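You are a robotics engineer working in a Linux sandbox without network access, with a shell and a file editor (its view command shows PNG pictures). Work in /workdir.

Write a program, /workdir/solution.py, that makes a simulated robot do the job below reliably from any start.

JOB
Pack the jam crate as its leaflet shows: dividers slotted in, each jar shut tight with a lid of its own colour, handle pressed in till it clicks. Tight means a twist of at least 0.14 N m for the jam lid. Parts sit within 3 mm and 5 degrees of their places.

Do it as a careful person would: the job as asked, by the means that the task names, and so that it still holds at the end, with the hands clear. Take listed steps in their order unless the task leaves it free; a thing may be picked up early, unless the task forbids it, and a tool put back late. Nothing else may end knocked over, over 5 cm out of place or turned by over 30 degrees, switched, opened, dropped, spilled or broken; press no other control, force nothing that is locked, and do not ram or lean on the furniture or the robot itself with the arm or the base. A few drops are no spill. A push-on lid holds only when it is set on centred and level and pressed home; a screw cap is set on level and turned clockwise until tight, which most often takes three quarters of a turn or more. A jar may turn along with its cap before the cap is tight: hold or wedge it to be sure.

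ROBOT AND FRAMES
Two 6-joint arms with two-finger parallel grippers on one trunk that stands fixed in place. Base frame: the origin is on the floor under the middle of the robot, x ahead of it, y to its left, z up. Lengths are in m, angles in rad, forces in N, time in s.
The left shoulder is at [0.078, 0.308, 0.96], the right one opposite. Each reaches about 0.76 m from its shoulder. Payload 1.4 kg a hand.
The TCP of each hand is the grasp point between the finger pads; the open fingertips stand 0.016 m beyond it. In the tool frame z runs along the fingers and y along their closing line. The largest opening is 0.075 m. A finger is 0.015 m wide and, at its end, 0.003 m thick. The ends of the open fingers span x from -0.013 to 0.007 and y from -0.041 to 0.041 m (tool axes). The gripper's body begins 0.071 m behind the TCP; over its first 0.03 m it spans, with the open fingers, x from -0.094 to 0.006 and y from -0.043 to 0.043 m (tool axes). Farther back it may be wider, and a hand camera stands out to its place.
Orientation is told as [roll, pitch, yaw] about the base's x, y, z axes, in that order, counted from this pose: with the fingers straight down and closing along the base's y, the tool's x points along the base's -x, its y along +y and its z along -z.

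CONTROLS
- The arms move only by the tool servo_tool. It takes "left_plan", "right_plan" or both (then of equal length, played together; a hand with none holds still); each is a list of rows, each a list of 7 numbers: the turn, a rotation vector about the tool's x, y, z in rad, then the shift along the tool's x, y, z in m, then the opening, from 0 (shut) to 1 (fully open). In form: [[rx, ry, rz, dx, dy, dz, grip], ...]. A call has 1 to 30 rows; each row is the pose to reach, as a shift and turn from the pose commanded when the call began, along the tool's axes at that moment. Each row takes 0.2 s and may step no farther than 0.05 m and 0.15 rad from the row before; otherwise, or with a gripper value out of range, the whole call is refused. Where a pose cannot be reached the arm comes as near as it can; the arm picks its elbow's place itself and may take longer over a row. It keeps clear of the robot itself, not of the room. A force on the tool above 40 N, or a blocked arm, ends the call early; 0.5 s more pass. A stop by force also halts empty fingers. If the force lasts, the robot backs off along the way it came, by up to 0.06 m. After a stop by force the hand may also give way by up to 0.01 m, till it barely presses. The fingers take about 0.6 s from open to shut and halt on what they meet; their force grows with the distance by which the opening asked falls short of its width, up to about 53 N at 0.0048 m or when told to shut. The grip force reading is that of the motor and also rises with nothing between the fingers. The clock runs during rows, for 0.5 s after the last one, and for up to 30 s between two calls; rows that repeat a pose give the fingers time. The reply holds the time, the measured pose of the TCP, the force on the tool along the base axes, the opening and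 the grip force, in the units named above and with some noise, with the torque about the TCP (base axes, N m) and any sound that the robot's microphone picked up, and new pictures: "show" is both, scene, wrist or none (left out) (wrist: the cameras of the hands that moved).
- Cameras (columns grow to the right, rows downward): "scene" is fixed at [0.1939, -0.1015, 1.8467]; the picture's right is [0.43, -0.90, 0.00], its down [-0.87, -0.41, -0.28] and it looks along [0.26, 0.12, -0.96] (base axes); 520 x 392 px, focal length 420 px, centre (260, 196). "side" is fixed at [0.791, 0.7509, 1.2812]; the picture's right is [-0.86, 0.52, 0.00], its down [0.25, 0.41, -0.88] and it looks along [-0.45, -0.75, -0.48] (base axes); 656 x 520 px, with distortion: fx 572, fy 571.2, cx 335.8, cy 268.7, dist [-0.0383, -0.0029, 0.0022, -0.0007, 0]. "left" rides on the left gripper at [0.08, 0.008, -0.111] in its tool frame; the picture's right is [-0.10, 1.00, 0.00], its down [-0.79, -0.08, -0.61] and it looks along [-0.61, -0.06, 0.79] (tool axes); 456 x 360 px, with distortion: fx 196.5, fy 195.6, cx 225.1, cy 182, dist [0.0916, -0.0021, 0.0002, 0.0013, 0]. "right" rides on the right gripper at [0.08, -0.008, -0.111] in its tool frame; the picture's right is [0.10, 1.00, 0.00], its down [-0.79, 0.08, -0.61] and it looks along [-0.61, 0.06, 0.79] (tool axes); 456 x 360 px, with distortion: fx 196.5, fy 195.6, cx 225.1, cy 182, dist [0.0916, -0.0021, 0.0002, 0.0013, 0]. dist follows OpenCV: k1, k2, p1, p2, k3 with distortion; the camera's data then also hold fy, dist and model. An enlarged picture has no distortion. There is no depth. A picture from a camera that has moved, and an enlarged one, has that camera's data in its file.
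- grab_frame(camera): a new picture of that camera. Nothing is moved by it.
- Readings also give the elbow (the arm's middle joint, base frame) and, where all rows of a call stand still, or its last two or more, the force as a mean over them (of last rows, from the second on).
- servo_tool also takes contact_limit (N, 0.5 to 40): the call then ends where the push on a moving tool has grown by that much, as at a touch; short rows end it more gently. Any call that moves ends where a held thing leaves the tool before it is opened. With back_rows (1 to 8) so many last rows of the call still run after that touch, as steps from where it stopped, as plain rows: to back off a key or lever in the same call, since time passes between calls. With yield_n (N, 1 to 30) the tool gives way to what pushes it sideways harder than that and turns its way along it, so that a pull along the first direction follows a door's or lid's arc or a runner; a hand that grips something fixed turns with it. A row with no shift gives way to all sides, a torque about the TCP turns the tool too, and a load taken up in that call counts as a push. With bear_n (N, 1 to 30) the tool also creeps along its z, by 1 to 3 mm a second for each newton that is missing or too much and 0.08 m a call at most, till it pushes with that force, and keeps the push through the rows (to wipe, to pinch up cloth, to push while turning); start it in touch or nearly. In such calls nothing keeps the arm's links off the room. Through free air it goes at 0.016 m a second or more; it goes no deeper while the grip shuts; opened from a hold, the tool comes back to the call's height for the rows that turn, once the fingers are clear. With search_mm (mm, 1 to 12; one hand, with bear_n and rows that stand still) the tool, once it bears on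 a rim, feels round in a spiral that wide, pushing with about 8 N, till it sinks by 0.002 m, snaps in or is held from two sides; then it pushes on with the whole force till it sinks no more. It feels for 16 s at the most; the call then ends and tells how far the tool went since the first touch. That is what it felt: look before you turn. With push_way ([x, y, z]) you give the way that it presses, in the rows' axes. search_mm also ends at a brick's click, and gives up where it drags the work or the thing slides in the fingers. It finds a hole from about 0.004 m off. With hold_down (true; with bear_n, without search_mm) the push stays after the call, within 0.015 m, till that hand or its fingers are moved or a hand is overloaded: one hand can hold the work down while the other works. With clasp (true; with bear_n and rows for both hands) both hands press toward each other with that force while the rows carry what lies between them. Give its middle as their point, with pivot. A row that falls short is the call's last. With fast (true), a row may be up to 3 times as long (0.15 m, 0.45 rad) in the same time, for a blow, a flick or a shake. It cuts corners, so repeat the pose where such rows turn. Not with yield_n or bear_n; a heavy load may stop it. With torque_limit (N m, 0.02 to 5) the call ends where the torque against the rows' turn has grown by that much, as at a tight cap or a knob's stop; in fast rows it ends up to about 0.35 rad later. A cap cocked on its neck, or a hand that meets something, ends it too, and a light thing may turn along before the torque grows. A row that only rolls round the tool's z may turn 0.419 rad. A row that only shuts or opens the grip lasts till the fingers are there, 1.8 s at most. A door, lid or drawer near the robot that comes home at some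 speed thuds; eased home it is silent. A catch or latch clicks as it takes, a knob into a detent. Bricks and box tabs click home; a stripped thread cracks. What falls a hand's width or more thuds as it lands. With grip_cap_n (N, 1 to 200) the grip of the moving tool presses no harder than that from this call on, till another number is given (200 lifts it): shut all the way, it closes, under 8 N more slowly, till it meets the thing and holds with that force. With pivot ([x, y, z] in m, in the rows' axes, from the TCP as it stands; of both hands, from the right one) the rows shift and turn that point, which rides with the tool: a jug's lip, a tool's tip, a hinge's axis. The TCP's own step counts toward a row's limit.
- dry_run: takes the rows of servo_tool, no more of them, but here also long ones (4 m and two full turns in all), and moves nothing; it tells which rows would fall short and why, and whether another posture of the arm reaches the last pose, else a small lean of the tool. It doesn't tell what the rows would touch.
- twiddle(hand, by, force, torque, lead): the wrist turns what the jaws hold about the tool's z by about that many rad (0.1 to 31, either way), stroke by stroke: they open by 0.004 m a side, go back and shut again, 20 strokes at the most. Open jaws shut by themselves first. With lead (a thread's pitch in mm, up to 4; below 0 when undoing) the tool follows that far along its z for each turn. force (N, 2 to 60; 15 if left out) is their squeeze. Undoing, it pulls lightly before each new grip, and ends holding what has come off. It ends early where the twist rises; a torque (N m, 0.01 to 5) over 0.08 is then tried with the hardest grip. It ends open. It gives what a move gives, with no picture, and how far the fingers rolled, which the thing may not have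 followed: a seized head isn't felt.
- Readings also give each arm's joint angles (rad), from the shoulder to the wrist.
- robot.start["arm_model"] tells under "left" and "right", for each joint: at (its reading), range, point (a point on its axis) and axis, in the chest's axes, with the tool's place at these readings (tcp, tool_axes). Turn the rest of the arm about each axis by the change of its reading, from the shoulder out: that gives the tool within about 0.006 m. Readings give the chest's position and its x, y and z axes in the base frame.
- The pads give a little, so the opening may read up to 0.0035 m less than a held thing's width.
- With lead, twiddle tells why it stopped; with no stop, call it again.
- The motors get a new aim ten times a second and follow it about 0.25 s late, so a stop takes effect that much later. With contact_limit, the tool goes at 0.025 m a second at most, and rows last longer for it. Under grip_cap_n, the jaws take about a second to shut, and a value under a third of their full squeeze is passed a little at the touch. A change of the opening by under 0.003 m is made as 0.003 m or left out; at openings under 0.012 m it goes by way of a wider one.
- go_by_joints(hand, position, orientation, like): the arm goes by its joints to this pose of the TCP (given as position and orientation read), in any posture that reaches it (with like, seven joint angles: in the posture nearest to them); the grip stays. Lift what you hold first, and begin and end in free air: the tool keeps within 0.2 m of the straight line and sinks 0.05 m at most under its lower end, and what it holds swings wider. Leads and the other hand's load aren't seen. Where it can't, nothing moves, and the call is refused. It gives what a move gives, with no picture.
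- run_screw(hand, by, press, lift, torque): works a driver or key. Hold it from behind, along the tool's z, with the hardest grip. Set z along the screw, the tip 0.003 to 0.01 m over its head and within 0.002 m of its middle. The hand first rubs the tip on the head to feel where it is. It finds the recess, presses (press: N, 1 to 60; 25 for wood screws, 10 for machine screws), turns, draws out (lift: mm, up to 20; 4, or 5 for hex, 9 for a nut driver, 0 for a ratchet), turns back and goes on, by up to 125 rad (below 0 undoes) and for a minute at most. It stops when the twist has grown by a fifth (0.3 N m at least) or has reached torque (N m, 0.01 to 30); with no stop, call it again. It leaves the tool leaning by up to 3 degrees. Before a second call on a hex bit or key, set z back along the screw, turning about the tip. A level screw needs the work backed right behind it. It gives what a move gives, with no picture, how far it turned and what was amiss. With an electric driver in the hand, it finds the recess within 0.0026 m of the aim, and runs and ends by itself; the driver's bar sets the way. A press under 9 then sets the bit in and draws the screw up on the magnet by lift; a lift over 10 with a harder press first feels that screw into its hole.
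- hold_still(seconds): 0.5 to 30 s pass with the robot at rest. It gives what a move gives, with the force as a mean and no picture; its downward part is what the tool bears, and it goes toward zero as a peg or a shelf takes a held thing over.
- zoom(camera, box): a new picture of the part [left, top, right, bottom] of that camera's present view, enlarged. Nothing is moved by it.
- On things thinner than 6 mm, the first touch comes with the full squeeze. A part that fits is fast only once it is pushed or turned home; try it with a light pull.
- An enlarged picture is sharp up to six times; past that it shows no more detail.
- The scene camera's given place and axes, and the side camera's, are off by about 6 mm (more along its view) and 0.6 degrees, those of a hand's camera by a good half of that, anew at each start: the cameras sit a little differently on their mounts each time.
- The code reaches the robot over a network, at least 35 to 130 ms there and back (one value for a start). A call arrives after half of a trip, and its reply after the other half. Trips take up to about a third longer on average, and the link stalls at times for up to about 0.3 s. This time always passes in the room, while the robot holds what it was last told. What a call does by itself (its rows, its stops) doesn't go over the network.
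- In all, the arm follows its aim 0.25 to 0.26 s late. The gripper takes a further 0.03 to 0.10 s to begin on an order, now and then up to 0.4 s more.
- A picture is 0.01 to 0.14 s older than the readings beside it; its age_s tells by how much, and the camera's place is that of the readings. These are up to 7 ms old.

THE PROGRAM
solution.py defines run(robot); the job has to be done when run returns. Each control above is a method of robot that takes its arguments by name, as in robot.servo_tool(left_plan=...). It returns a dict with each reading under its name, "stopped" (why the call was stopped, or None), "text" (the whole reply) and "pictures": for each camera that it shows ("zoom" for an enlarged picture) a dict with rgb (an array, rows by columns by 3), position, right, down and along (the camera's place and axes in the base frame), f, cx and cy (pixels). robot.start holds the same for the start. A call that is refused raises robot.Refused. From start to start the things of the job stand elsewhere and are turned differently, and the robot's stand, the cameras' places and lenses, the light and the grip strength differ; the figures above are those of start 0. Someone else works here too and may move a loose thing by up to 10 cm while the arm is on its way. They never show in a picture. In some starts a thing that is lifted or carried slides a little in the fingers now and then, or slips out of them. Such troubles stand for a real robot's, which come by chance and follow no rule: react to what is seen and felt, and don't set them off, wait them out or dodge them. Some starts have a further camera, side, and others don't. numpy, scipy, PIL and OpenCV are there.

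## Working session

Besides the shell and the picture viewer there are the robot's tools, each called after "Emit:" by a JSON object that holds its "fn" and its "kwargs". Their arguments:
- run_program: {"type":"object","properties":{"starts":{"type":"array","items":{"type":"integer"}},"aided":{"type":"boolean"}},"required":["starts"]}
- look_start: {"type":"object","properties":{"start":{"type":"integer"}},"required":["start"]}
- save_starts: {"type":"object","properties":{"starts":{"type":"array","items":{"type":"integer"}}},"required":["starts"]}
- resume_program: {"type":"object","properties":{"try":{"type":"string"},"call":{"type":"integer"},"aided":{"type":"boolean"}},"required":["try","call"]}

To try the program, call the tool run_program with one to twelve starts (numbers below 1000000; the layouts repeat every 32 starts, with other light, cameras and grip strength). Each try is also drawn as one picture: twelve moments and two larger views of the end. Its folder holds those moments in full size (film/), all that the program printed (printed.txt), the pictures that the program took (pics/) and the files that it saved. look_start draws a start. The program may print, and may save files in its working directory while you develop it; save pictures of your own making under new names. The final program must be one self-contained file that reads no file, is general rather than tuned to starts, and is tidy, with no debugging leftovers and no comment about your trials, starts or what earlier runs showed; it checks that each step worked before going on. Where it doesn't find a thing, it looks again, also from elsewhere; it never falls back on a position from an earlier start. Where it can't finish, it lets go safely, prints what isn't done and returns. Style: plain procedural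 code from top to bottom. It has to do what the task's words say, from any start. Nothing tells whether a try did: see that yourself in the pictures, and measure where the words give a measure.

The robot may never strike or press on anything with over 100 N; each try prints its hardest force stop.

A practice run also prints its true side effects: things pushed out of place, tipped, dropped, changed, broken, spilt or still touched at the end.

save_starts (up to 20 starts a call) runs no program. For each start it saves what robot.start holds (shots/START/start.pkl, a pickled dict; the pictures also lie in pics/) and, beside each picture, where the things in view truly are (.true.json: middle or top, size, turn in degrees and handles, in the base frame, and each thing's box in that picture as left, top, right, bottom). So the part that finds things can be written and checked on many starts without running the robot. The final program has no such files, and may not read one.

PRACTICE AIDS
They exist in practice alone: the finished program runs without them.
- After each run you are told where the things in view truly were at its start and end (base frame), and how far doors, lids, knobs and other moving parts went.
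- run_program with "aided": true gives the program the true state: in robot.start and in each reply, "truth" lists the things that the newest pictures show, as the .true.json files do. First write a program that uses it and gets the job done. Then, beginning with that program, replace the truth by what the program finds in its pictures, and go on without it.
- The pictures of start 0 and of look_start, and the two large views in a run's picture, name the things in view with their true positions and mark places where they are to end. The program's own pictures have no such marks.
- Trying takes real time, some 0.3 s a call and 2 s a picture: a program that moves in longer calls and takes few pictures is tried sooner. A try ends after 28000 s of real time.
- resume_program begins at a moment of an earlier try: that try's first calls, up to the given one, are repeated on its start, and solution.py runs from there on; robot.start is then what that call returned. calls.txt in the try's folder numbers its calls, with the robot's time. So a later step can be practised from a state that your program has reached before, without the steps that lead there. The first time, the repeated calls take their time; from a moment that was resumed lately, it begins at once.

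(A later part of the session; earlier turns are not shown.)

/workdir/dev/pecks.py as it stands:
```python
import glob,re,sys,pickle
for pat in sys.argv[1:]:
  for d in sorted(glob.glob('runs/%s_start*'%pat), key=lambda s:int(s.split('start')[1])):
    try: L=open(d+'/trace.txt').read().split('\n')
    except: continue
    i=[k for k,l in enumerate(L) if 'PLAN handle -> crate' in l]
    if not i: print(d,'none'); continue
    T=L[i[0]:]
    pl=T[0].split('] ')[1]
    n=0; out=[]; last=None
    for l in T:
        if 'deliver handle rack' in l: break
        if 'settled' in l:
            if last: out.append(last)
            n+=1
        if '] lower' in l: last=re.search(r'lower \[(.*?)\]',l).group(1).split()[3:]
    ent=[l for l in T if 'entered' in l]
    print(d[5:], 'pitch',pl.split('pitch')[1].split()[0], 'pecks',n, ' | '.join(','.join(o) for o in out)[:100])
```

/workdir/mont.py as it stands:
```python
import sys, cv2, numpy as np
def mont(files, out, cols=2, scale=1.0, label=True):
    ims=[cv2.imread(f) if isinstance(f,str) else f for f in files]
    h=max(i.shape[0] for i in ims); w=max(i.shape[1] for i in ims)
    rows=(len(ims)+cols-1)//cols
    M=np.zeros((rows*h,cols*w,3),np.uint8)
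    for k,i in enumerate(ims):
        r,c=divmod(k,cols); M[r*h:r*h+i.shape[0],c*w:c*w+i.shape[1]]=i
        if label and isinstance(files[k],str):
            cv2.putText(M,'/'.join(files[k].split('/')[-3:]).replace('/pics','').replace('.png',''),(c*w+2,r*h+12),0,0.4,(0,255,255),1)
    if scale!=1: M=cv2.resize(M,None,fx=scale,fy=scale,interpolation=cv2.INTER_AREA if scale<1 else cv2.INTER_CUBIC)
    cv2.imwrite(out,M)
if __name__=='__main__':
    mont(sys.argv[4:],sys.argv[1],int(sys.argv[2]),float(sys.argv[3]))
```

Emit:
{"fn": "run_program", "kwargs": {"starts": [256,258,259,263,268,270,272,274,276,279,281,282], "aided": false}}

```text
start 256: the program ran to its end; ended at 367 s after 355 calls; force stops 0; side effects: none; picture: runs/042_start256/film.png
truly, at the start (base frame, m): jam crate middle [0.604, -0.107, 0.76], turned -84.0 degrees; short divider middle [0.571, -0.301, 0.763], turned 3.0 degrees; short divider middle [0.573, -0.34, 0.763], turned 3.0 degrees; long divider middle [0.575, -0.38, 0.763], turned 3.0 degrees; strawberry jam jar middle [0.427, 0.083, 0.773], turned -98.0 degrees; strawberry jam jar middle [0.647, 0.148, 0.773], turned 8.0 degrees; apricot jam jar middle [0.536, 0.089, 0.773], turned -10.0 degrees; apricot jam jar middle [0.405, 0.178, 0.773], turned 179.0 degrees; damson jam jar middle [0.616, 0.064, 0.773], turned -76.0 degrees; damson jam jar middle [0.402, -0.008, 0.773], turned 26.0 degrees; jam lid middle [0.478, -0.064, 0.747], turned -73.0 degrees; jam lid middle [0.393, -0.408, 0.747], turned -166.0 degrees; jam lid middle [0.346, 0.069, 0.747], turned -41.0 degrees; jam lid middle [0.487, -0.221, 0.747], turned 148.0 degrees; jam lid middle [0.392, -0.221, 0.747], turned -11.0 degrees; jam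 lid middle [0.485, -0.148, 0.747], turned -23.0 degrees
truly, at the end (base frame, m): jam crate middle [0.505, -0.158, 0.76], turned -84.0 degrees; short divider middle [0.571, -0.3, 0.763], turned 3.0 degrees; short divider middle [0.573, -0.34, 0.763], turned 3.0 degrees; long divider middle [0.575, -0.38, 0.763], turned 3.0 degrees; strawberry jam jar middle [0.427, 0.083, 0.773], turned -98.0 degrees; strawberry jam jar middle [0.647, 0.148, 0.773], turned 8.0 degrees; apricot jam jar middle [0.536, 0.089, 0.773], turned -10.0 degrees; apricot jam jar middle [0.405, 0.178, 0.773], turned 179.0 degrees; damson jam jar middle [0.616, 0.064, 0.773], turned -76.0 degrees; damson jam jar middle [0.402, -0.008, 0.773], turned 26.0 degrees; jam lid middle [0.414, -0.289, 0.747], turned -73.0 degrees; jam lid middle [0.393, -0.408, 0.747], turned -166.0 degrees; jam lid middle [0.346, 0.069, 0.747], turned -41.0 degrees; jam lid middle [0.366, -0.146, 0.747], turned 149.0 degrees; jam lid middle [0.392, -0.221, 0.747], turned -11.0 degrees; jam lid middle [0.365, -0.08, 0.747], turned -23.0 degrees
mode 2
The crate is packed.

start 258: the program ran to its end; ended at 218 s after 242 calls; force stops 0; side effects: none; picture: runs/042_start258/film.png
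truly, at the start (base frame, m): jam crate middle [0.509, 0.021, 0.76], turned -87.0 degrees; short divider middle [0.521, -0.123, 0.763], turned -3.0 degrees; short divider middle [0.519, -0.163, 0.763], turned -3.0 degrees; long divider middle [0.517, -0.203, 0.763], turned -3.0 degrees; strawberry jam jar middle [0.387, 0.211, 0.773], turned -49.0 degrees; strawberry jam jar middle [0.6, 0.301, 0.773], turned 31.0 degrees; apricot jam jar middle [0.471, 0.198, 0.773], turned -74.0 degrees; apricot jam jar middle [0.363, 0.313, 0.773], turned 176.0 degrees; damson jam jar middle [0.604, 0.176, 0.773], turned 74.0 degrees; damson jam jar middle [0.492, 0.301, 0.773], turned -69.0 degrees; jam lid middle [0.617, 0.023, 0.747], turned 17.0 degrees; jam lid middle [0.333, 0.025, 0.747], turned 94.0 degrees; jam lid middle [0.396, 0.023, 0.747], turned -89.0 degrees; jam lid middle [0.648, -0.05, 0.747], turned -55.0 degrees; jam lid middle [0.365, -0.105, 0.747], turned -65.0 degrees; jam lid middle [0.376, 0.13, 0.747], turned -170.0 degrees
truly, at the end (base frame, m): jam crate middle [0.461, 0.014, 0.76], turned -86.0 degrees; short divider middle [0.521, -0.123, 0.763], turned -3.0 degrees; short divider middle [0.519, -0.163, 0.763], turned -3.0 degrees; long divider middle [0.517, -0.203, 0.763], turned -3.0 degrees; strawberry jam jar middle [0.387, 0.211, 0.773], turned -49.0 degrees; strawberry jam jar middle [0.6, 0.301, 0.773], turned 31.0 degrees; apricot jam jar middle [0.471, 0.198, 0.773], turned -74.0 degrees; apricot jam jar middle [0.363, 0.313, 0.773], turned 176.0 degrees; damson jam jar middle [0.604, 0.176, 0.773], turned 74.0 degrees; damson jam jar middle [0.492, 0.301, 0.773], turned -69.0 degrees; jam lid middle [0.617, 0.023, 0.747], turned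 17.0 degrees; jam lid middle [0.333, 0.025, 0.747], turned 94.0 degrees; jam lid middle [0.331, -0.044, 0.747], turned -88.0 degrees; jam lid middle [0.648, -0.05, 0.747], turned -55.0 degrees; jam lid middle [0.365, -0.105, 0.747], turned -65.0 degrees; jam lid middle [0.376, 0.13, 0.747], turned -170.0 degrees
mode 1
The crate is packed.

start 259: the program ran to its end; ended at 422 s after 440 calls; force stops 0; side effects: none; picture: runs/042_start259/film.png
truly, at the start (base frame, m): jam crate middle [0.605, 0.025, 0.76], turned 79.0 degrees; short divider middle [0.561, -0.138, 0.763], turned 10.0 degrees; short divider middle [0.568, -0.177, 0.763], turned 10.0 degrees; long divider middle [0.574, -0.217, 0.763], turned 10.0 degrees; strawberry jam jar middle [0.367, 0.112, 0.773], turned -35.0 degrees; strawberry jam jar middle [0.589, 0.321, 0.773], turned 74.0 degrees; apricot jam jar middle [0.563, 0.179, 0.773], turned -94.0 degrees; apricot jam jar middle [0.407, 0.316, 0.773], turned 138.0 degrees; damson jam jar middle [0.636, 0.223, 0.773], turned 2.0 degrees; damson jam jar middle [0.491, 0.261, 0.773], turned 24.0 degrees; jam lid middle [0.45, -0.02, 0.747], turned -106.0 degrees; jam lid middle [0.403, -0.254, 0.747], turned 9.0 degrees; jam lid middle [0.454, 0.101, 0.747], turned -123.0 degrees; jam lid middle [0.4, -0.107, 0.747], turned 160.0 degrees; jam lid middle [0.395, -0.18, 0.747], turned -32.0 degrees; jam lid middle [0.383, -0.03, 0.747], turned 111.0 degrees
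truly, at the end (base frame, m): jam crate middle [0.453, -0.013, 0.76], turned 79.0 degrees; short divider middle [0.561, -0.138, 0.763], turned 10.0 degrees; short divider middle [0.568, -0.177, 0.763], turned 10.0 degrees; long divider middle [0.574, -0.217, 0.763], turned 10.0 degrees; strawberry jam jar middle [0.367, 0.112, 0.773], turned -35.0 degrees; strawberry jam jar middle [0.589, 0.321, 0.773], turned 74.0 degrees; apricot jam jar middle [0.563, 0.179, 0.773], turned -94.0 degrees; apricot jam jar middle [0.407, 0.316, 0.773], turned 138.0 degrees; damson jam jar middle [0.636, 0.223, 0.773], turned 2.0 degrees; damson jam jar middle [0.491, 0.261, 0.773], turned 24.0 degrees; jam lid middle [0.364, -0.285, 0.747], turned -78.0 degrees; jam lid middle [0.403, -0.254, 0.747], turned 9.0 degrees; jam lid middle [0.366, -0.129, 0.747], turned -122.0 degrees; jam lid middle [0.444, -0.213, 0.747], turned 160.0 degrees; jam lid middle [0.395, -0.18, 0.747], turned -32.0 degrees; jam lid middle [0.454, -0.155, 0.747], turned 111.0 degrees
mode 2
The crate is packed.

start 263: the program ran to its end; ended at 170 s after 185 calls; force stops 0; side effects: none; picture: runs/042_start263/film.png
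truly, at the start (base frame, m): jam crate middle [0.479, -0.01, 0.76], turned 8.0 degrees; short divider middle [0.482, -0.136, 0.763], turned 3.0 degrees; short divider middle [0.484, -0.176, 0.763], turned 3.0 degrees; long divider middle [0.486, -0.216, 0.763], turned 3.0 degrees; strawberry jam jar middle [0.294, 0.281, 0.773], turned -33.0 degrees; strawberry jam jar middle [0.544, 0.304, 0.773], turned -96.0 degrees; apricot jam jar middle [0.405, 0.207, 0.773], turned 66.0 degrees; apricot jam jar middle [0.36, 0.118, 0.773], turned 96.0 degrees; damson jam jar middle [0.556, 0.159, 0.773], turned -81.0 degrees; damson jam jar middle [0.438, 0.301, 0.773], turned -15.0 degrees; jam lid middle [0.55, 0.225, 0.747], turned -180.0 degrees; jam lid middle [0.298, -0.252, 0.747], turned -88.0 degrees; jam lid middle [0.476, 0.111, 0.747], turned 150.0 degrees; jam lid middle [0.297, -0.078, 0.747], turned -23.0 degrees; jam lid middle [0.305, -0.158, 0.747], turned -22.0 degrees; jam lid middle [0.297, 0.031, 0.747], turned -172.0 degrees
truly, at the end (base frame, m): jam crate middle [0.432, -0.017, 0.76], turned 8.0 degrees; short divider middle [0.482, -0.136, 0.763], turned 3.0 degrees; short divider middle [0.484, -0.176, 0.763], turned 3.0 degrees; long divider middle [0.486, -0.216, 0.763], turned 3.0 degrees; strawberry jam jar middle [0.294, 0.281, 0.773], turned -33.0 degrees; strawberry jam jar middle [0.544, 0.304, 0.773], turned -96.0 degrees; apricot jam jar middle [0.405, 0.207, 0.773], turned 66.0 degrees; apricot jam jar middle [0.36, 0.118, 0.773], turned 96.0 degrees; damson jam jar middle [0.556, 0.159, 0.773], turned -81.0 degrees; damson jam jar middle [0.438, 0.301, 0.773], turned -15.0 degrees; jam lid middle [0.55, 0.225, 0.747], turned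 -180.0 degrees; jam lid middle [0.298, -0.252, 0.747], turned -88.0 degrees; jam lid middle [0.476, 0.111, 0.747], turned 150.0 degrees; jam lid middle [0.297, -0.078, 0.747], turned -23.0 degrees; jam lid middle [0.305, -0.158, 0.747], turned -22.0 degrees; jam lid middle [0.297, 0.031, 0.747], turned -172.0 degrees
mode 1
The crate is packed.

start 268: the program ran to its end; ended at 425 s after 228 calls; force stops 0; side effects: none; picture: runs/042_start268/film.png
truly, at the start (base frame, m): jam crate middle [0.522, 0.008, 0.76], turned 7.0 degrees; short divider middle [0.537, -0.213, 0.763], turned -1.0 degrees; short divider middle [0.536, -0.253, 0.763], turned -1.0 degrees; long divider middle [0.535, -0.293, 0.763], turned -1.0 degrees; strawberry jam jar middle [0.363, 0.04, 0.773], turned -175.0 degrees; strawberry jam jar middle [0.559, 0.264, 0.773], turned -7.0 degrees; apricot jam jar middle [0.48, 0.133, 0.773], turned -92.0 degrees; apricot jam jar middle [0.385, 0.282, 0.773], turned -83.0 degrees; damson jam jar middle [0.571, 0.177, 0.773], turned -96.0 degrees; damson jam jar middle [0.467, 0.226, 0.773], turned -132.0 degrees; jam lid middle [0.373, -0.056, 0.747], turned -104.0 degrees; jam lid middle [0.351, -0.32, 0.747], turned 146.0 degrees; jam lid middle [0.559, -0.114, 0.747], turned 31.0 degrees; jam lid middle [0.378, -0.138, 0.747], turned -44.0 degrees; jam lid middle [0.337, -0.225, 0.747], turned -1.0 degrees; jam lid middle [0.367, 0.2, 0.747], turned 127.0 degrees
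truly, at the end (base frame, m): jam crate middle [0.522, 0.008, 0.76], turned 7.0 degrees; short divider middle [0.537, -0.213, 0.763], turned -1.0 degrees; short divider middle [0.536, -0.253, 0.763], turned -1.0 degrees; long divider middle [0.535, -0.293, 0.763], turned -1.0 degrees; strawberry jam jar middle [0.363, 0.04, 0.773], turned -175.0 degrees; strawberry jam jar middle [0.559, 0.264, 0.773], turned -7.0 degrees; apricot jam jar middle [0.48, 0.133, 0.773], turned -92.0 degrees; apricot jam jar middle [0.385, 0.282, 0.773], turned -83.0 degrees; damson jam jar middle [0.571, 0.177, 0.773], turned -96.0 degrees; damson jam jar middle [0.467, 0.226, 0.773], turned -132.0 degrees; jam lid middle [0.373, -0.056, 0.747], turned -104.0 degrees; jam lid middle [0.351, -0.32, 0.747], turned 146.0 degrees; jam lid middle [0.559, -0.114, 0.747], turned 31.0 degrees; jam lid middle [0.378, -0.138, 0.747], turned -44.0 degrees; jam lid middle [0.337, -0.225, 0.747], turned -1.0 degrees; jam lid middle [0.367, 0.2, 0.747], turned 127.0 degrees
mode 2
Not done: handle

start 270: the program ran to its end; ended at 216 s after 197 calls; force stops 0; side effects: none; picture: runs/042_start270/film.png
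truly, at the start (base frame, m): jam crate middle [0.551, -0.043, 0.76], turned -86.0 degrees; short divider middle [0.578, -0.204, 0.763], turned -6.0 degrees; short divider middle [0.574, -0.244, 0.763], turned -6.0 degrees; long divider middle [0.57, -0.284, 0.763], turned -6.0 degrees; strawberry jam jar middle [0.412, 0.033, 0.773], turned -100.0 degrees; strawberry jam jar middle [0.605, 0.257, 0.773], turned 93.0 degrees; apricot jam jar middle [0.547, 0.131, 0.773], turned 124.0 degrees; apricot jam jar middle [0.437, 0.12, 0.773], turned 134.0 degrees; damson jam jar middle [0.655, 0.157, 0.773], turned -98.0 degrees; damson jam jar middle [0.519, 0.241, 0.773], turned -67.0 degrees; jam lid middle [0.422, -0.232, 0.747], turned 100.0 degrees; jam lid middle [0.422, -0.082, 0.747], turned -4.0 degrees; jam lid middle [0.394, 0.226, 0.747], turned 44.0 degrees; jam lid middle [0.404, -0.163, 0.747], turned 134.0 degrees; jam lid middle [0.358, -0.29, 0.747], turned 109.0 degrees; jam lid middle [0.664, -0.081, 0.747], turned 4.0 degrees
truly, at the end (base frame, m): jam crate middle [0.473, -0.024, 0.76], turned -86.0 degrees; short divider middle [0.578, -0.204, 0.763], turned -6.0 degrees; short divider middle [0.574, -0.244, 0.763], turned -6.0 degrees; long divider middle [0.57, -0.284, 0.763], turned -6.0 degrees; strawberry jam jar middle [0.464, -0.181, 0.773], turned -180.0 degrees; strawberry jam jar middle [0.605, 0.257, 0.773], turned 93.0 degrees; apricot jam jar middle [0.547, 0.131, 0.773], turned 124.0 degrees; apricot jam jar middle [0.437, 0.12, 0.773], turned 134.0 degrees; damson jam jar middle [0.655, 0.157, 0.773], turned -98.0 degrees; damson jam jar middle [0.519, 0.241, 0.773], turned -67.0 degrees; jam lid middle [0.422, -0.232,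 0.747], turned 100.0 degrees; jam lid middle [0.366, 0.095, 0.747], turned -4.0 degrees; jam lid middle [0.394, 0.226, 0.747], turned 44.0 degrees; jam lid middle [0.404, -0.163, 0.747], turned 134.0 degrees; jam lid middle [0.358, -0.29, 0.747], turned 109.0 degrees; jam lid middle [0.664, -0.081, 0.747], turned 4.0 degrees
mode 0
The crate is packed.

start 272: the program ran to its end; ended at 326 s after 343 calls; force stops 0; side effects: none; picture: runs/042_start272/film.png
truly, at the start (base frame, m): jam crate middle [0.59, -0.083, 0.76], turned -106.0 degrees; short divider middle [0.562, -0.265, 0.763], turned 0.0 degrees; short divider middle [0.562, -0.305, 0.763], turned 0.0 degrees; long divider middle [0.562, -0.345, 0.763], turned 0.0 degrees; strawberry jam jar middle [0.543, 0.149, 0.773], turned -117.0 degrees; strawberry jam jar middle [0.625, 0.203, 0.773], turned 1.0 degrees; apricot jam jar middle [0.459, 0.133, 0.773], turned -51.0 degrees; apricot jam jar middle [0.653, 0.1, 0.773], turned 176.0 degrees; damson jam jar middle [0.361, 0.091, 0.773], turned 90.0 degrees; damson jam jar middle [0.446, 0.222, 0.773], turned 61.0 degrees; jam lid middle [0.45, -0.108, 0.747], turned -169.0 degrees; jam lid middle [0.41, -0.357, 0.747], turned -84.0 degrees; jam lid middle [0.448, 0.01, 0.747], turned -14.0 degrees; jam lid middle [0.375, -0.151, 0.747], turned 45.0 degrees; jam lid middle [0.411, -0.239, 0.747], turned 9.0 degrees; jam lid middle [0.355, -0.058, 0.747], turned -111.0 degrees
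truly, at the end (base frame, m): jam crate middle [0.498, -0.127, 0.76], turned -107.0 degrees; short divider middle [0.562, -0.265, 0.763], turned 0.0 degrees; short divider middle [0.562, -0.305, 0.763], turned 0.0 degrees; long divider middle [0.563, -0.345, 0.763], turned 0.0 degrees; strawberry jam jar middle [0.543, 0.149, 0.773], turned -117.0 degrees; strawberry jam jar middle [0.625, 0.203, 0.773], turned 1.0 degrees; apricot jam jar middle [0.459, 0.133, 0.773], turned -51.0 degrees; apricot jam jar middle [0.653, 0.1, 0.773], turned 176.0 degrees; damson jam jar middle [0.361, 0.091, 0.773], turned 90.0 degrees; damson jam jar middle [0.446, 0.222, 0.773], turned 61.0 degrees; jam lid middle [0.379, 0.011, 0.747], turned -170.0 degrees; jam lid middle [0.41, -0.357, 0.747], turned -84.0 degrees; jam lid middle [0.448, 0.01, 0.747], turned -14.0 degrees; jam lid middle [0.375, -0.151, 0.747], turned 45.0 degrees; jam lid middle [0.411, -0.239, 0.747], turned 9.0 degrees; jam lid middle [0.355, -0.058, 0.747], turned -111.0 degrees
mode 2
The crate is packed.

start 274: the program ran to its end; ended at 122 s after 129 calls; force stops 0; side effects: none; picture: runs/042_start274/film.png
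truly, at the start (base frame, m): jam crate middle [0.448, 0.008, 0.76], turned -85.0 degrees; short divider middle [0.467, -0.149, 0.763], turned 1.0 degrees; short divider middle [0.467, -0.189, 0.763], turned 1.0 degrees; long divider middle [0.468, -0.229, 0.763], turned 1.0 degrees; strawberry jam jar middle [0.428, 0.281, 0.773], turned -31.0 degrees; strawberry jam jar middle [0.557, 0.213, 0.773], turned -109.0 degrees; apricot jam jar middle [0.458, 0.199, 0.773], turned 82.0 degrees; apricot jam jar middle [0.296, 0.304, 0.773], turned -10.0 degrees; damson jam jar middle [0.603, -0.045, 0.773], turned 122.0 degrees; damson jam jar middle [0.538, 0.31, 0.773], turned -31.0 degrees; jam lid middle [0.287, -0.033, 0.747], turned -90.0 degrees; jam lid middle [0.279, -0.25, 0.747], turned -152.0 degrees; jam lid middle [0.344, 0.165, 0.747], turned -79.0 degrees; jam lid middle [0.286, -0.096, 0.747], turned -65.0 degrees; jam lid middle [0.279, -0.17, 0.747], turned -152.0 degrees; jam lid middle [0.334, 0.091, 0.747], turned 164.0 degrees
truly, at the end (base frame, m): jam crate middle [0.448, 0.01, 0.76], turned -85.0 degrees; short divider middle [0.467, -0.149, 0.763], turned 1.0 degrees; short divider middle [0.467, -0.189, 0.763], turned 1.0 degrees; long divider middle [0.468, -0.229, 0.763], turned 1.0 degrees; strawberry jam jar middle [0.428, 0.281, 0.773], turned -31.0 degrees; strawberry jam jar middle [0.557, 0.213, 0.773], turned -109.0 degrees; apricot jam jar middle [0.458, 0.199, 0.773], turned 82.0 degrees; apricot jam jar middle [0.296, 0.304, 0.773], turned -10.0 degrees; damson jam jar middle [0.603, -0.045, 0.773], turned 122.0 degrees; damson jam jar middle [0.538, 0.31, 0.773], turned -31.0 degrees; jam lid middle [0.287, -0.033, 0.747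], turned -90.0 degrees; jam lid middle [0.279, -0.25, 0.747], turned -152.0 degrees; jam lid middle [0.344, 0.165, 0.747], turned -79.0 degrees; jam lid middle [0.286, -0.096, 0.747], turned -65.0 degrees; jam lid middle [0.279, -0.17, 0.747], turned -152.0 degrees; jam lid middle [0.334, 0.091, 0.747], turned 164.0 degrees
mode 0
The crate is packed.

start 276: the program ran to its end; ended at 273 s after 287 calls; force stops 0; side effects: none; picture: runs/042_start276/film.png
truly, at the start (base frame, m): jam crate middle [0.503, -0.09, 0.76], turned -95.0 degrees; short divider middle [0.46, -0.255, 0.763], turned -1.0 degrees; short divider middle [0.459, -0.295, 0.763], turned -1.0 degrees; long divider middle [0.458, -0.335, 0.763], turned -1.0 degrees; strawberry jam jar middle [0.31, 0.08, 0.773], turned -83.0 degrees; strawberry jam jar middle [0.557, 0.15, 0.773], turned -107.0 degrees; apricot jam jar middle [0.461, 0.14, 0.773], turned 78.0 degrees; apricot jam jar middle [0.379, 0.151, 0.773], turned 175.0 degrees; damson jam jar middle [0.546, 0.065, 0.773], turned 178.0 degrees; damson jam jar middle [0.471, 0.223, 0.773], turned 11.0 degrees; jam lid middle [0.366, -0.158, 0.747], turned 99.0 degrees; jam lid middle [0.317, -0.344, 0.747], turned -2.0 degrees; jam lid middle [0.385, 0.017, 0.747], turned 67.0 degrees; jam lid middle [0.288, -0.199, 0.747], turned -18.0 degrees; jam lid middle [0.248, -0.275, 0.747], turned 33.0 degrees; jam lid middle [0.325, -0.072, 0.747], turned -30.0 degrees
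truly, at the end (base frame, m): jam crate middle [0.473, -0.103, 0.76], turned -95.0 degrees; short divider middle [0.46, -0.255, 0.763], turned -1.0 degrees; short divider middle [0.459, -0.295, 0.763], turned -1.0 degrees; long divider middle [0.458, -0.335, 0.763], turned -1.0 degrees; strawberry jam jar middle [0.31, 0.08, 0.773], turned -83.0 degrees; strawberry jam jar middle [0.557, 0.15, 0.773], turned -107.0 degrees; apricot jam jar middle [0.461, 0.14, 0.773], turned 78.0 degrees; apricot jam jar middle [0.379, 0.151, 0.773], turned 175.0 degrees; damson jam jar middle [0.546, 0.065, 0.773], turned 178.0 degrees; damson jam jar middle [0.471, 0.223, 0.773], turned 11.0 degrees; jam lid middle [0.366, -0.158, 0.747], turned 99.0 degrees; jam lid middle [0.317, -0.344, 0.747], turned -2.0 degrees; jam lid middle [0.385, 0.017, 0.747], turned 67.0 degrees; jam lid middle [0.288, -0.199, 0.747], turned -18.0 degrees; jam lid middle [0.248, -0.275, 0.747], turned 33.0 degrees; jam lid middle [0.325, -0.072, 0.747], turned -30.0 degrees
mode 2
The crate is packed.

start 279: the program ran to its end; ended at 160 s after 142 calls; force stops 0; side effects: none; picture: runs/042_start279/film.png
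truly, at the start (base frame, m): jam crate middle [0.515, -0.03, 0.76], turned -90.0 degrees; short divider middle [0.525, -0.181, 0.763], turned 0.0 degrees; short divider middle [0.525, -0.221, 0.763], turned 0.0 degrees; long divider middle [0.525, -0.261, 0.763], turned 0.0 degrees; strawberry jam jar middle [0.354, 0.158, 0.773], turned -97.0 degrees; strawberry jam jar middle [0.631, -0.107, 0.773], turned 90.0 degrees; apricot jam jar middle [0.571, 0.134, 0.773], turned -154.0 degrees; apricot jam jar middle [0.439, 0.233, 0.773], turned -168.0 degrees; damson jam jar middle [0.579, 0.226, 0.773], turned -51.0 degrees; damson jam jar middle [0.486, 0.137, 0.773], turned 135.0 degrees; jam lid middle [0.394, 0.08, 0.747], turned 151.0 degrees; jam lid middle [0.319, -0.178, 0.747], turned 4.0 degrees; jam lid middle [0.325, 0.27, 0.747], turned -45.0 degrees; jam lid middle [0.362, -0.026, 0.747], turned -141.0 degrees; jam lid middle [0.373, -0.269, 0.747], turned 105.0 degrees; jam lid middle [0.308, 0.064, 0.747], turned -11.0 degrees
truly, at the end (base frame, m): jam crate middle [0.456, -0.049, 0.76], turned -90.0 degrees; short divider middle [0.525, -0.181, 0.763], turned 0.0 degrees; short divider middle [0.525, -0.221, 0.763], turned 0.0 degrees; long divider middle [0.525, -0.261, 0.763], turned 0.0 degrees; strawberry jam jar middle [0.354, 0.158, 0.773], turned -97.0 degrees; strawberry jam jar middle [0.631, -0.107, 0.773], turned 90.0 degrees; apricot jam jar middle [0.571, 0.134, 0.773], turned -154.0 degrees; apricot jam jar middle [0.439, 0.233, 0.773], turned -168.0 degrees; damson jam jar middle [0.579, 0.226, 0.773], turned -51.0 degrees; damson jam jar middle [0.486, 0.137, 0.773], turned 135.0 degrees; jam lid middle [0.394, 0.08, 0.747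], turned 151.0 degrees; jam lid middle [0.319, -0.178, 0.747], turned 4.0 degrees; jam lid middle [0.325, 0.27, 0.747], turned -45.0 degrees; jam lid middle [0.362, -0.026, 0.747], turned -141.0 degrees; jam lid middle [0.373, -0.269, 0.747], turned 105.0 degrees; jam lid middle [0.308, 0.064, 0.747], turned -11.0 degrees
mode 0
The crate is packed.

start 281: the program ran to its end; ended at 208 s after 203 calls; force stops 0; side effects: none; picture: runs/042_start281/film.png
truly, at the start (base frame, m): jam crate middle [0.58, -0.022, 0.76], turned -170.0 degrees; short divider middle [0.578, -0.182, 0.763], turned 0.0 degrees; short divider middle [0.578, -0.222, 0.763], turned 0.0 degrees; long divider middle [0.578, -0.262, 0.763], turned 0.0 degrees; strawberry jam jar middle [0.382, 0.062, 0.773], turned -80.0 degrees; strawberry jam jar middle [0.482, 0.299, 0.773], turned 79.0 degrees; apricot jam jar middle [0.53, 0.133, 0.773], turned -92.0 degrees; apricot jam jar middle [0.435, 0.22, 0.773], turned -86.0 degrees; damson jam jar middle [0.617, 0.156, 0.773], turned -159.0 degrees; damson jam jar middle [0.58, 0.252, 0.773], turned -65.0 degrees; jam lid middle [0.368, 0.198, 0.747], turned 117.0 degrees; jam lid middle [0.406, -0.318, 0.747], turned -103.0 degrees; jam lid middle [0.461, 0.128, 0.747], turned 88.0 degrees; jam lid middle [0.432, -0.133, 0.747], turned 89.0 degrees; jam lid middle [0.402, -0.218, 0.747], turned 106.0 degrees; jam lid middle [0.427, -0.075, 0.747], turned -6.0 degrees
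truly, at the end (base frame, m): jam crate middle [0.448, -0.087, 0.76], turned -170.0 degrees; short divider middle [0.578, -0.182, 0.763], turned 0.0 degrees; short divider middle [0.578, -0.222, 0.763], turned 0.0 degrees; long divider middle [0.578, -0.262, 0.763], turned 0.0 degrees; strawberry jam jar middle [0.382, 0.062, 0.773], turned -80.0 degrees; strawberry jam jar middle [0.482, 0.299, 0.773], turned 79.0 degrees; apricot jam jar middle [0.53, 0.133, 0.773], turned -92.0 degrees; apricot jam jar middle [0.435, 0.22, 0.773], turned -86.0 degrees; damson jam jar middle [0.617, 0.156, 0.773], turned -159.0 degrees; damson jam jar middle [0.58, 0.252, 0.773], turned -65.0 degrees; jam lid middle [0.368, 0.198, 0.747], turned 117.0 degrees; jam lid middle [0.406, -0.318, 0.747], turned -103.0 degrees; jam lid middle [0.461, 0.128, 0.747], turned 88.0 degrees; jam lid middle [0.365, -0.271, 0.747], turned 89.0 degrees; jam lid middle [0.402, -0.218, 0.747], turned 106.0 degrees; jam lid middle [0.462, -0.201, 0.747], turned -6.0 degrees
mode 0
The crate is packed.

start 282: the program ran to its end; ended at 175 s after 226 calls; force stops 0; side effects: none; picture: runs/042_start282/film.png
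truly, at the start (base frame, m): jam crate middle [0.404, -0.09, 0.76], turned -89.0 degrees; short divider middle [0.404, -0.245, 0.763], turned -4.0 degrees; short divider middle [0.401, -0.285, 0.763], turned -4.0 degrees; long divider middle [0.398, -0.325, 0.763], turned -4.0 degrees; strawberry jam jar middle [0.289, 0.0, 0.773], turned -104.0 degrees; strawberry jam jar middle [0.462, 0.095, 0.773], turned -61.0 degrees; apricot jam jar middle [0.371, 0.072, 0.773], turned 124.0 degrees; apricot jam jar middle [0.284, 0.112, 0.773], turned 165.0 degrees; damson jam jar middle [0.522, -0.023, 0.773], turned 180.0 degrees; damson jam jar middle [0.405, 0.203, 0.773], turned 105.0 degrees; jam lid middle [0.279, -0.113, 0.747], turned 73.0 degrees; jam lid middle [0.224, -0.301, 0.747], turned 99.0 degrees; jam lid middle [0.226, 0.19, 0.747], turned 29.0 degrees; jam lid middle [0.517, -0.166, 0.747], turned -143.0 degrees; jam lid middle [0.231, -0.191, 0.747], turned 0.0 degrees; jam lid middle [0.206, 0.098, 0.747], turned -104.0 degrees
truly, at the end (base frame, m): jam crate middle [0.404, -0.091, 0.76], turned -89.0 degrees; short divider middle [0.404, -0.245, 0.763], turned -4.0 degrees; short divider middle [0.401, -0.285, 0.763], turned -4.0 degrees; long divider middle [0.398, -0.325, 0.763], turned -4.0 degrees; strawberry jam jar middle [0.289, 0.0, 0.773], turned -104.0 degrees; strawberry jam jar middle [0.462, 0.095, 0.773], turned -61.0 degrees; apricot jam jar middle [0.371, 0.072, 0.773], turned 124.0 degrees; apricot jam jar middle [0.284, 0.112, 0.773], turned 165.0 degrees; damson jam jar middle [0.522, -0.023, 0.773], turned 180.0 degrees; damson jam jar middle [0.405, 0.203, 0.773], turned 105.0 degrees; jam lid middle [0.279, -0.113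, 0.747], turned 73.0 degrees; jam lid middle [0.224, -0.301, 0.747], turned 99.0 degrees; jam lid middle [0.226, 0.19, 0.747], turned 29.0 degrees; jam lid middle [0.517, -0.166, 0.747], turned -143.0 degrees; jam lid middle [0.231, -0.191, 0.747], turned 0.0 degrees; jam lid middle [0.206, 0.098, 0.747], turned -104.0 degrees
mode 1
The crate is packed.
```

```bash
cd /workdir; cp -r src bak/src_042; grep -vE "tint|pattern|labels" runs/042_start268/trace.txt | cut -c1-150 | sed -n 1,50p; python3 dev/pecks.py 042; grep -E "deliver handle|SETBACK|SLIPPED handle" runs/042_start{256,259,272,276,258,263,282}/trace.txt | cut -d_ -f2- | sed 's,/trace.txt,,' | cut -c1-70 | tr '\n' ';' | cut -c1-2500
```

```text
[5 6s] fit scene lid red 1 q 0.41 n 84 moved [-1.8  0.2  0.   7.7 -1.8  4.6] other 0.40 
[6 14s] MISSING ['crate', 'rack', 'jar red 1', 'jar red 2', 'jar orange 1', 'jar orange 2', 'jar purple 1', 'jar purple 2', 'lid red 2', 'lid orange 1
[9 20s] MISSING ['crate', 'rack', 'jar red 1', 'jar red 2', 'jar orange 1', 'jar orange 2', 'jar purple 1', 'jar purple 2', 'lid red 2', 'lid orange 1
[12 30s] MISSING ['crate', 'rack', 'jar red 1', 'jar red 2', 'jar orange 1', 'jar orange 2', 'jar purple 1', 'jar purple 2', 'lid red 2', 'lid orange 
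[14 36s] MISSING ['crate', 'rack', 'jar red 1', 'jar red 2', 'jar orange 1', 'jar orange 2', 'jar purple 1', 'jar purple 2', 'lid red 2', 'lid orange 
[19 36s] SETBACK 29
[21 44s] fit scene lid red 1 q 0.40 n 84 moved [-1.1  0.2  0.   0.1 -1.1 -2.3] other 0.41 
[23 51s] MISSING ['crate', 'rack', 'jar red 1', 'jar red 2', 'jar orange 1', 'jar orange 2', 'jar purple 1', 'jar purple 2', 'lid red 2', 'lid orange 
[27 58s] MISSING ['crate', 'rack', 'jar red 1', 'jar red 2', 'jar orange 1', 'jar orange 2', 'jar purple 1', 'jar purple 2', 'lid red 2', 'lid orange 
[31 68s] MISSING ['crate', 'rack', 'jar red 1', 'jar red 2', 'jar orange 1', 'jar orange 2', 'jar purple 1', 'jar purple 2', 'lid red 2', 'lid orange 
[33 75s] MISSING ['crate', 'rack', 'jar red 1', 'jar red 2', 'jar orange 1', 'jar orange 2', 'jar purple 1', 'jar purple 2', 'lid red 2', 'lid orange 
[37 75s] SETBACK 26
[39 82s] fit scene lid red 1 q 0.41 n 84 moved [-1.   0.2  0.   0.1 -1.  -2. ] other 0.41 
[41 89s] MISSING ['crate', 'rack', 'jar red 1', 'jar red 2', 'jar orange 1', 'jar orange 2', 'jar purple 1', 'jar purple 2', 'lid red 2', 'lid orange 
[45 96s] MISSING ['crate', 'rack', 'jar red 1', 'jar red 2', 'jar orange 1', 'jar orange 2', 'jar purple 1', 'jar purple 2', 'lid red 2', 'lid orange 
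[49 106s] MISSING ['crate', 'rack', 'jar red 1', 'jar red 2', 'jar orange 1', 'jar orange 2', 'jar purple 1', 'jar purple 2', 'lid red 2', 'lid orange
[51 112s] MISSING ['crate', 'rack', 'jar red 1', 'jar red 2', 'jar orange 1', 'jar orange 2', 'jar purple 1', 'jar purple 2', 'lid red 2', 'lid orange
[55 112s] SETBACK 23
[57 120s] fit scene lid red 1 q 0.41 n 84 moved [-0.9  0.3  0.   0.1 -1.  -2. ] other 0.41 
[59 127s] MISSING ['crate', 'rack', 'jar red 1', 'jar red 2', 'jar orange 1', 'jar orange 2', 'jar purple 1', 'jar purple 2', 'lid red 2', 'lid orange
[63 134s] MISSING ['crate', 'rack', 'jar red 1', 'jar red 2', 'jar orange 1', 'jar orange 2', 'jar purple 1', 'jar purple 2', 'lid red 2', 'lid orange
[67 144s] MISSING ['crate', 'rack', 'jar red 1', 'jar red 2', 'jar orange 1', 'jar orange 2', 'jar purple 1', 'jar purple 2', 'lid red 2', 'lid orange
[69 151s] MISSING ['crate', 'rack', 'jar red 1', 'jar red 2', 'jar orange 1', 'jar orange 2', 'jar purple 1', 'jar purple 2', 'lid red 2', 'lid orange
[73 151s] SETBACK 20
[75 158s] fit scene lid red 1 q 0.41 n 84 moved [-0.7  0.3  0.   0.1 -0.9 -1.8] other 0.41 
[77 165s] MISSING ['crate', 'rack', 'jar red 1', 'jar red 2', 'jar orange 1', 'jar orange 2', 'jar purple 1', 'jar purple 2', 'lid red 2', 'lid orange
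[81 172s] MISSING ['crate', 'rack', 'jar red 1', 'jar red 2', 'jar orange 1', 'jar orange 2', 'jar purple 1', 'jar purple 2', 'lid red 2', 'lid orange
[84 181s] MISSING ['crate', 'rack', 'jar red 1', 'jar red 2', 'jar orange 1', 'jar orange 2', 'jar purple 1', 'jar purple 2', 'lid red 2', 'lid orange
[86 188s] MISSING ['crate', 'rack', 'jar red 1', 'jar red 2', 'jar orange 1', 'jar orange 2', 'jar purple 1', 'jar purple 2', 'lid red 2', 'lid orange
[90 188s] SETBACK 17
[92 196s] fit scene lid red 1 q 0.42 n 84 moved [-0.7  0.2  0.   0.1 -0.8 -1.6] other 0.42 
[94 203s] MISSING ['crate', 'rack', 'jar red 1', 'jar red 2', 'jar orange 1', 'jar orange 2', 'jar purple 1', 'jar purple 2', 'lid red 2', 'lid orange
[98 203s] fit right lid red 2 q 0.78 n 84 moved [-1.4  0.6  0.   9.9 -1.8  9.6] other 0.77 
[99 210s] MISSING ['crate', 'rack', 'jar red 1', 'jar red 2', 'jar orange 1', 'jar orange 2', 'jar purple 1', 'jar purple 2', 'lid orange 1', 'lid ora
[102 222s] MISSING ['crate', 'rack', 'jar red 1', 'jar red 2', 'jar orange 1', 'jar orange 2', 'jar purple 1', 'jar purple 2', 'lid orange 1', 'lid or
[105 229s] MISSING ['crate', 'rack', 'jar red 1', 'jar red 2', 'jar orange 1', 'jar orange 2', 'jar purple 1', 'jar purple 2', 'lid orange 1', 'lid or
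[109 229s] SETBACK 14
[111 236s] fit scene lid red 1 q 0.41 n 84 moved [-0.7  0.1  0.   0.1 -0.8 -1.8] other 0.41 
[112 236s] fit scene lid red 2 q 0.74 n 84 moved [-0.9  0.   2.  -2.3 13.6  0.9] other 0.75 
[114 244s] MISSING ['crate', 'rack', 'jar red 1', 'jar red 2', 'jar orange 1', 'jar orange 2', 'jar purple 1', 'jar purple 2', 'lid orange 1', 'lid or
[117 250s] MISSING ['crate', 'rack', 'jar red 1', 'jar red 2', 'jar orange 1', 'jar orange 2', 'jar purple 1', 'jar purple 2', 'lid orange 1', 'lid or
[128 261s] MISSING ['crate', 'rack', 'jar red 1', 'jar red 2', 'jar orange 1', 'jar orange 2', 'jar purple 1', 'jar purple 2', 'lid orange 1', 'lid or
[130 268s] MISSING ['crate', 'rack', 'jar red 1', 'jar red 2', 'jar orange 1', 'jar orange 2', 'jar purple 1', 'jar purple 2', 'lid orange 1', 'lid or
[134 268s] SETBACK 11
[136 274s] fit scene lid red 1 q 0.41 n 84 moved [-0.5  0.1  0.   0.1 -0.8 -1.9] other 0.42 
[137 274s] fit scene lid red 2 q 0.74 n 84 moved [-0.7 -0.   0.1  0.  -0.   0.1] other 0.74 
[139 281s] MISSING ['crate', 'rack', 'jar red 1', 'jar red 2', 'jar orange 1', 'jar orange 2', 'jar purple 1', 'jar purple 2', 'lid orange 1', 'lid or
[142 287s] MISSING ['crate', 'rack', 'jar red 1', 'jar red 2', 'jar orange 1', 'jar orange 2', 'jar purple 1', 'jar purple 2', 'lid orange 1', 'lid or
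[151 298s] MISSING ['crate', 'rack', 'jar red 1', 'jar red 2', 'jar orange 1', 'jar orange 2', 'jar purple 1', 'jar purple 2', 'lid orange 1', 'lid or
[153 304s] MISSING ['crate', 'rack', 'jar red 1', 'jar red 2', 'jar orange 1', 'jar orange 2', 'jar purple 1', 'jar purple 2', 'lid orange 1', 'lid or
042_start256 pitch 25 pecks 2 -0.2,-0.6,28.1
042_start258 pitch 25 pecks 4 -0.,-0.7,27.2 | 1.7,-1.,21.8 | 0.7,-1.2,27.5
042_start259 pitch 20 pecks 2 2.6,-1.3,26.8
042_start263 pitch 10 pecks 3 1.5,0.5,27.7 | 0.9,1.,26.9
runs/042_start268 none
042_start270 pitch 20 pecks 1 
042_start272 pitch 20 pecks 2 1.7,-1.7,24.7
042_start274 pitch 20 pecks 1 
042_start276 pitch 10 pecks 2 0.3,-1.8,26.1
042_start279 pitch 10 pecks 1 
042_start281 pitch 20 pecks 1 
042_start282 pitch 10 pecks 4 1.2,-1.4,27.7 | 1.5,-0.,21.8 | 1.6,-1.,27.4
start256:[173 190s] deliver handle crate 0.6;start256:[221 232s] SETBACK 25;start256:[221 232s] deliver handle rack 0.0;start256:[285 298s] deliver handle crate 0.8;start259:[84 92s] SETBACK 28;start259:[227 249s] deliver handle crate 0.0;start259:[283 291s] SETBACK 21;start259:[283 291s] deliver handle rack 0.0;start259:[345 348s] deliver handle crate 0.0;start272:[125 132s] deliver handle crate 0.0;start272:[149 154s] SLIPPED handle;start272:[175 172s] SETBACK 27;start272:[175 172s] deliver handle rack 0.0;start272:[179 188s] SLIPPED handle;start272:[261 250s] SETBACK 24;start272:[298 277s] deliver handle crate 0.0;start276:[95 101s] deliver handle crate 0.0;start276:[143 139s] SETBACK 28;start276:[143 139s] deliver handle rack 0.0;start276:[209 202s] deliver handle crate 0.0;start258:[122 128s] deliver handle crate 0.2;start263:[92 98s] deliver handle crate 0.0;start282:[108 83s] deliver handle crate 0.0;
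```

```bash
cd /workdir; ls runs/042_start268/pics | head -8; python3 mont.py v/a.png 2 1.0 runs/042_start268/pics/000_scene.png $(ls runs/042_start268/pics/*zoom*.png | head -1)
```

```text
000_left.json
000_left.png
000_right.json
000_right.png
000_scene.json
000_scene.png
000_side.json
000_side.png
```

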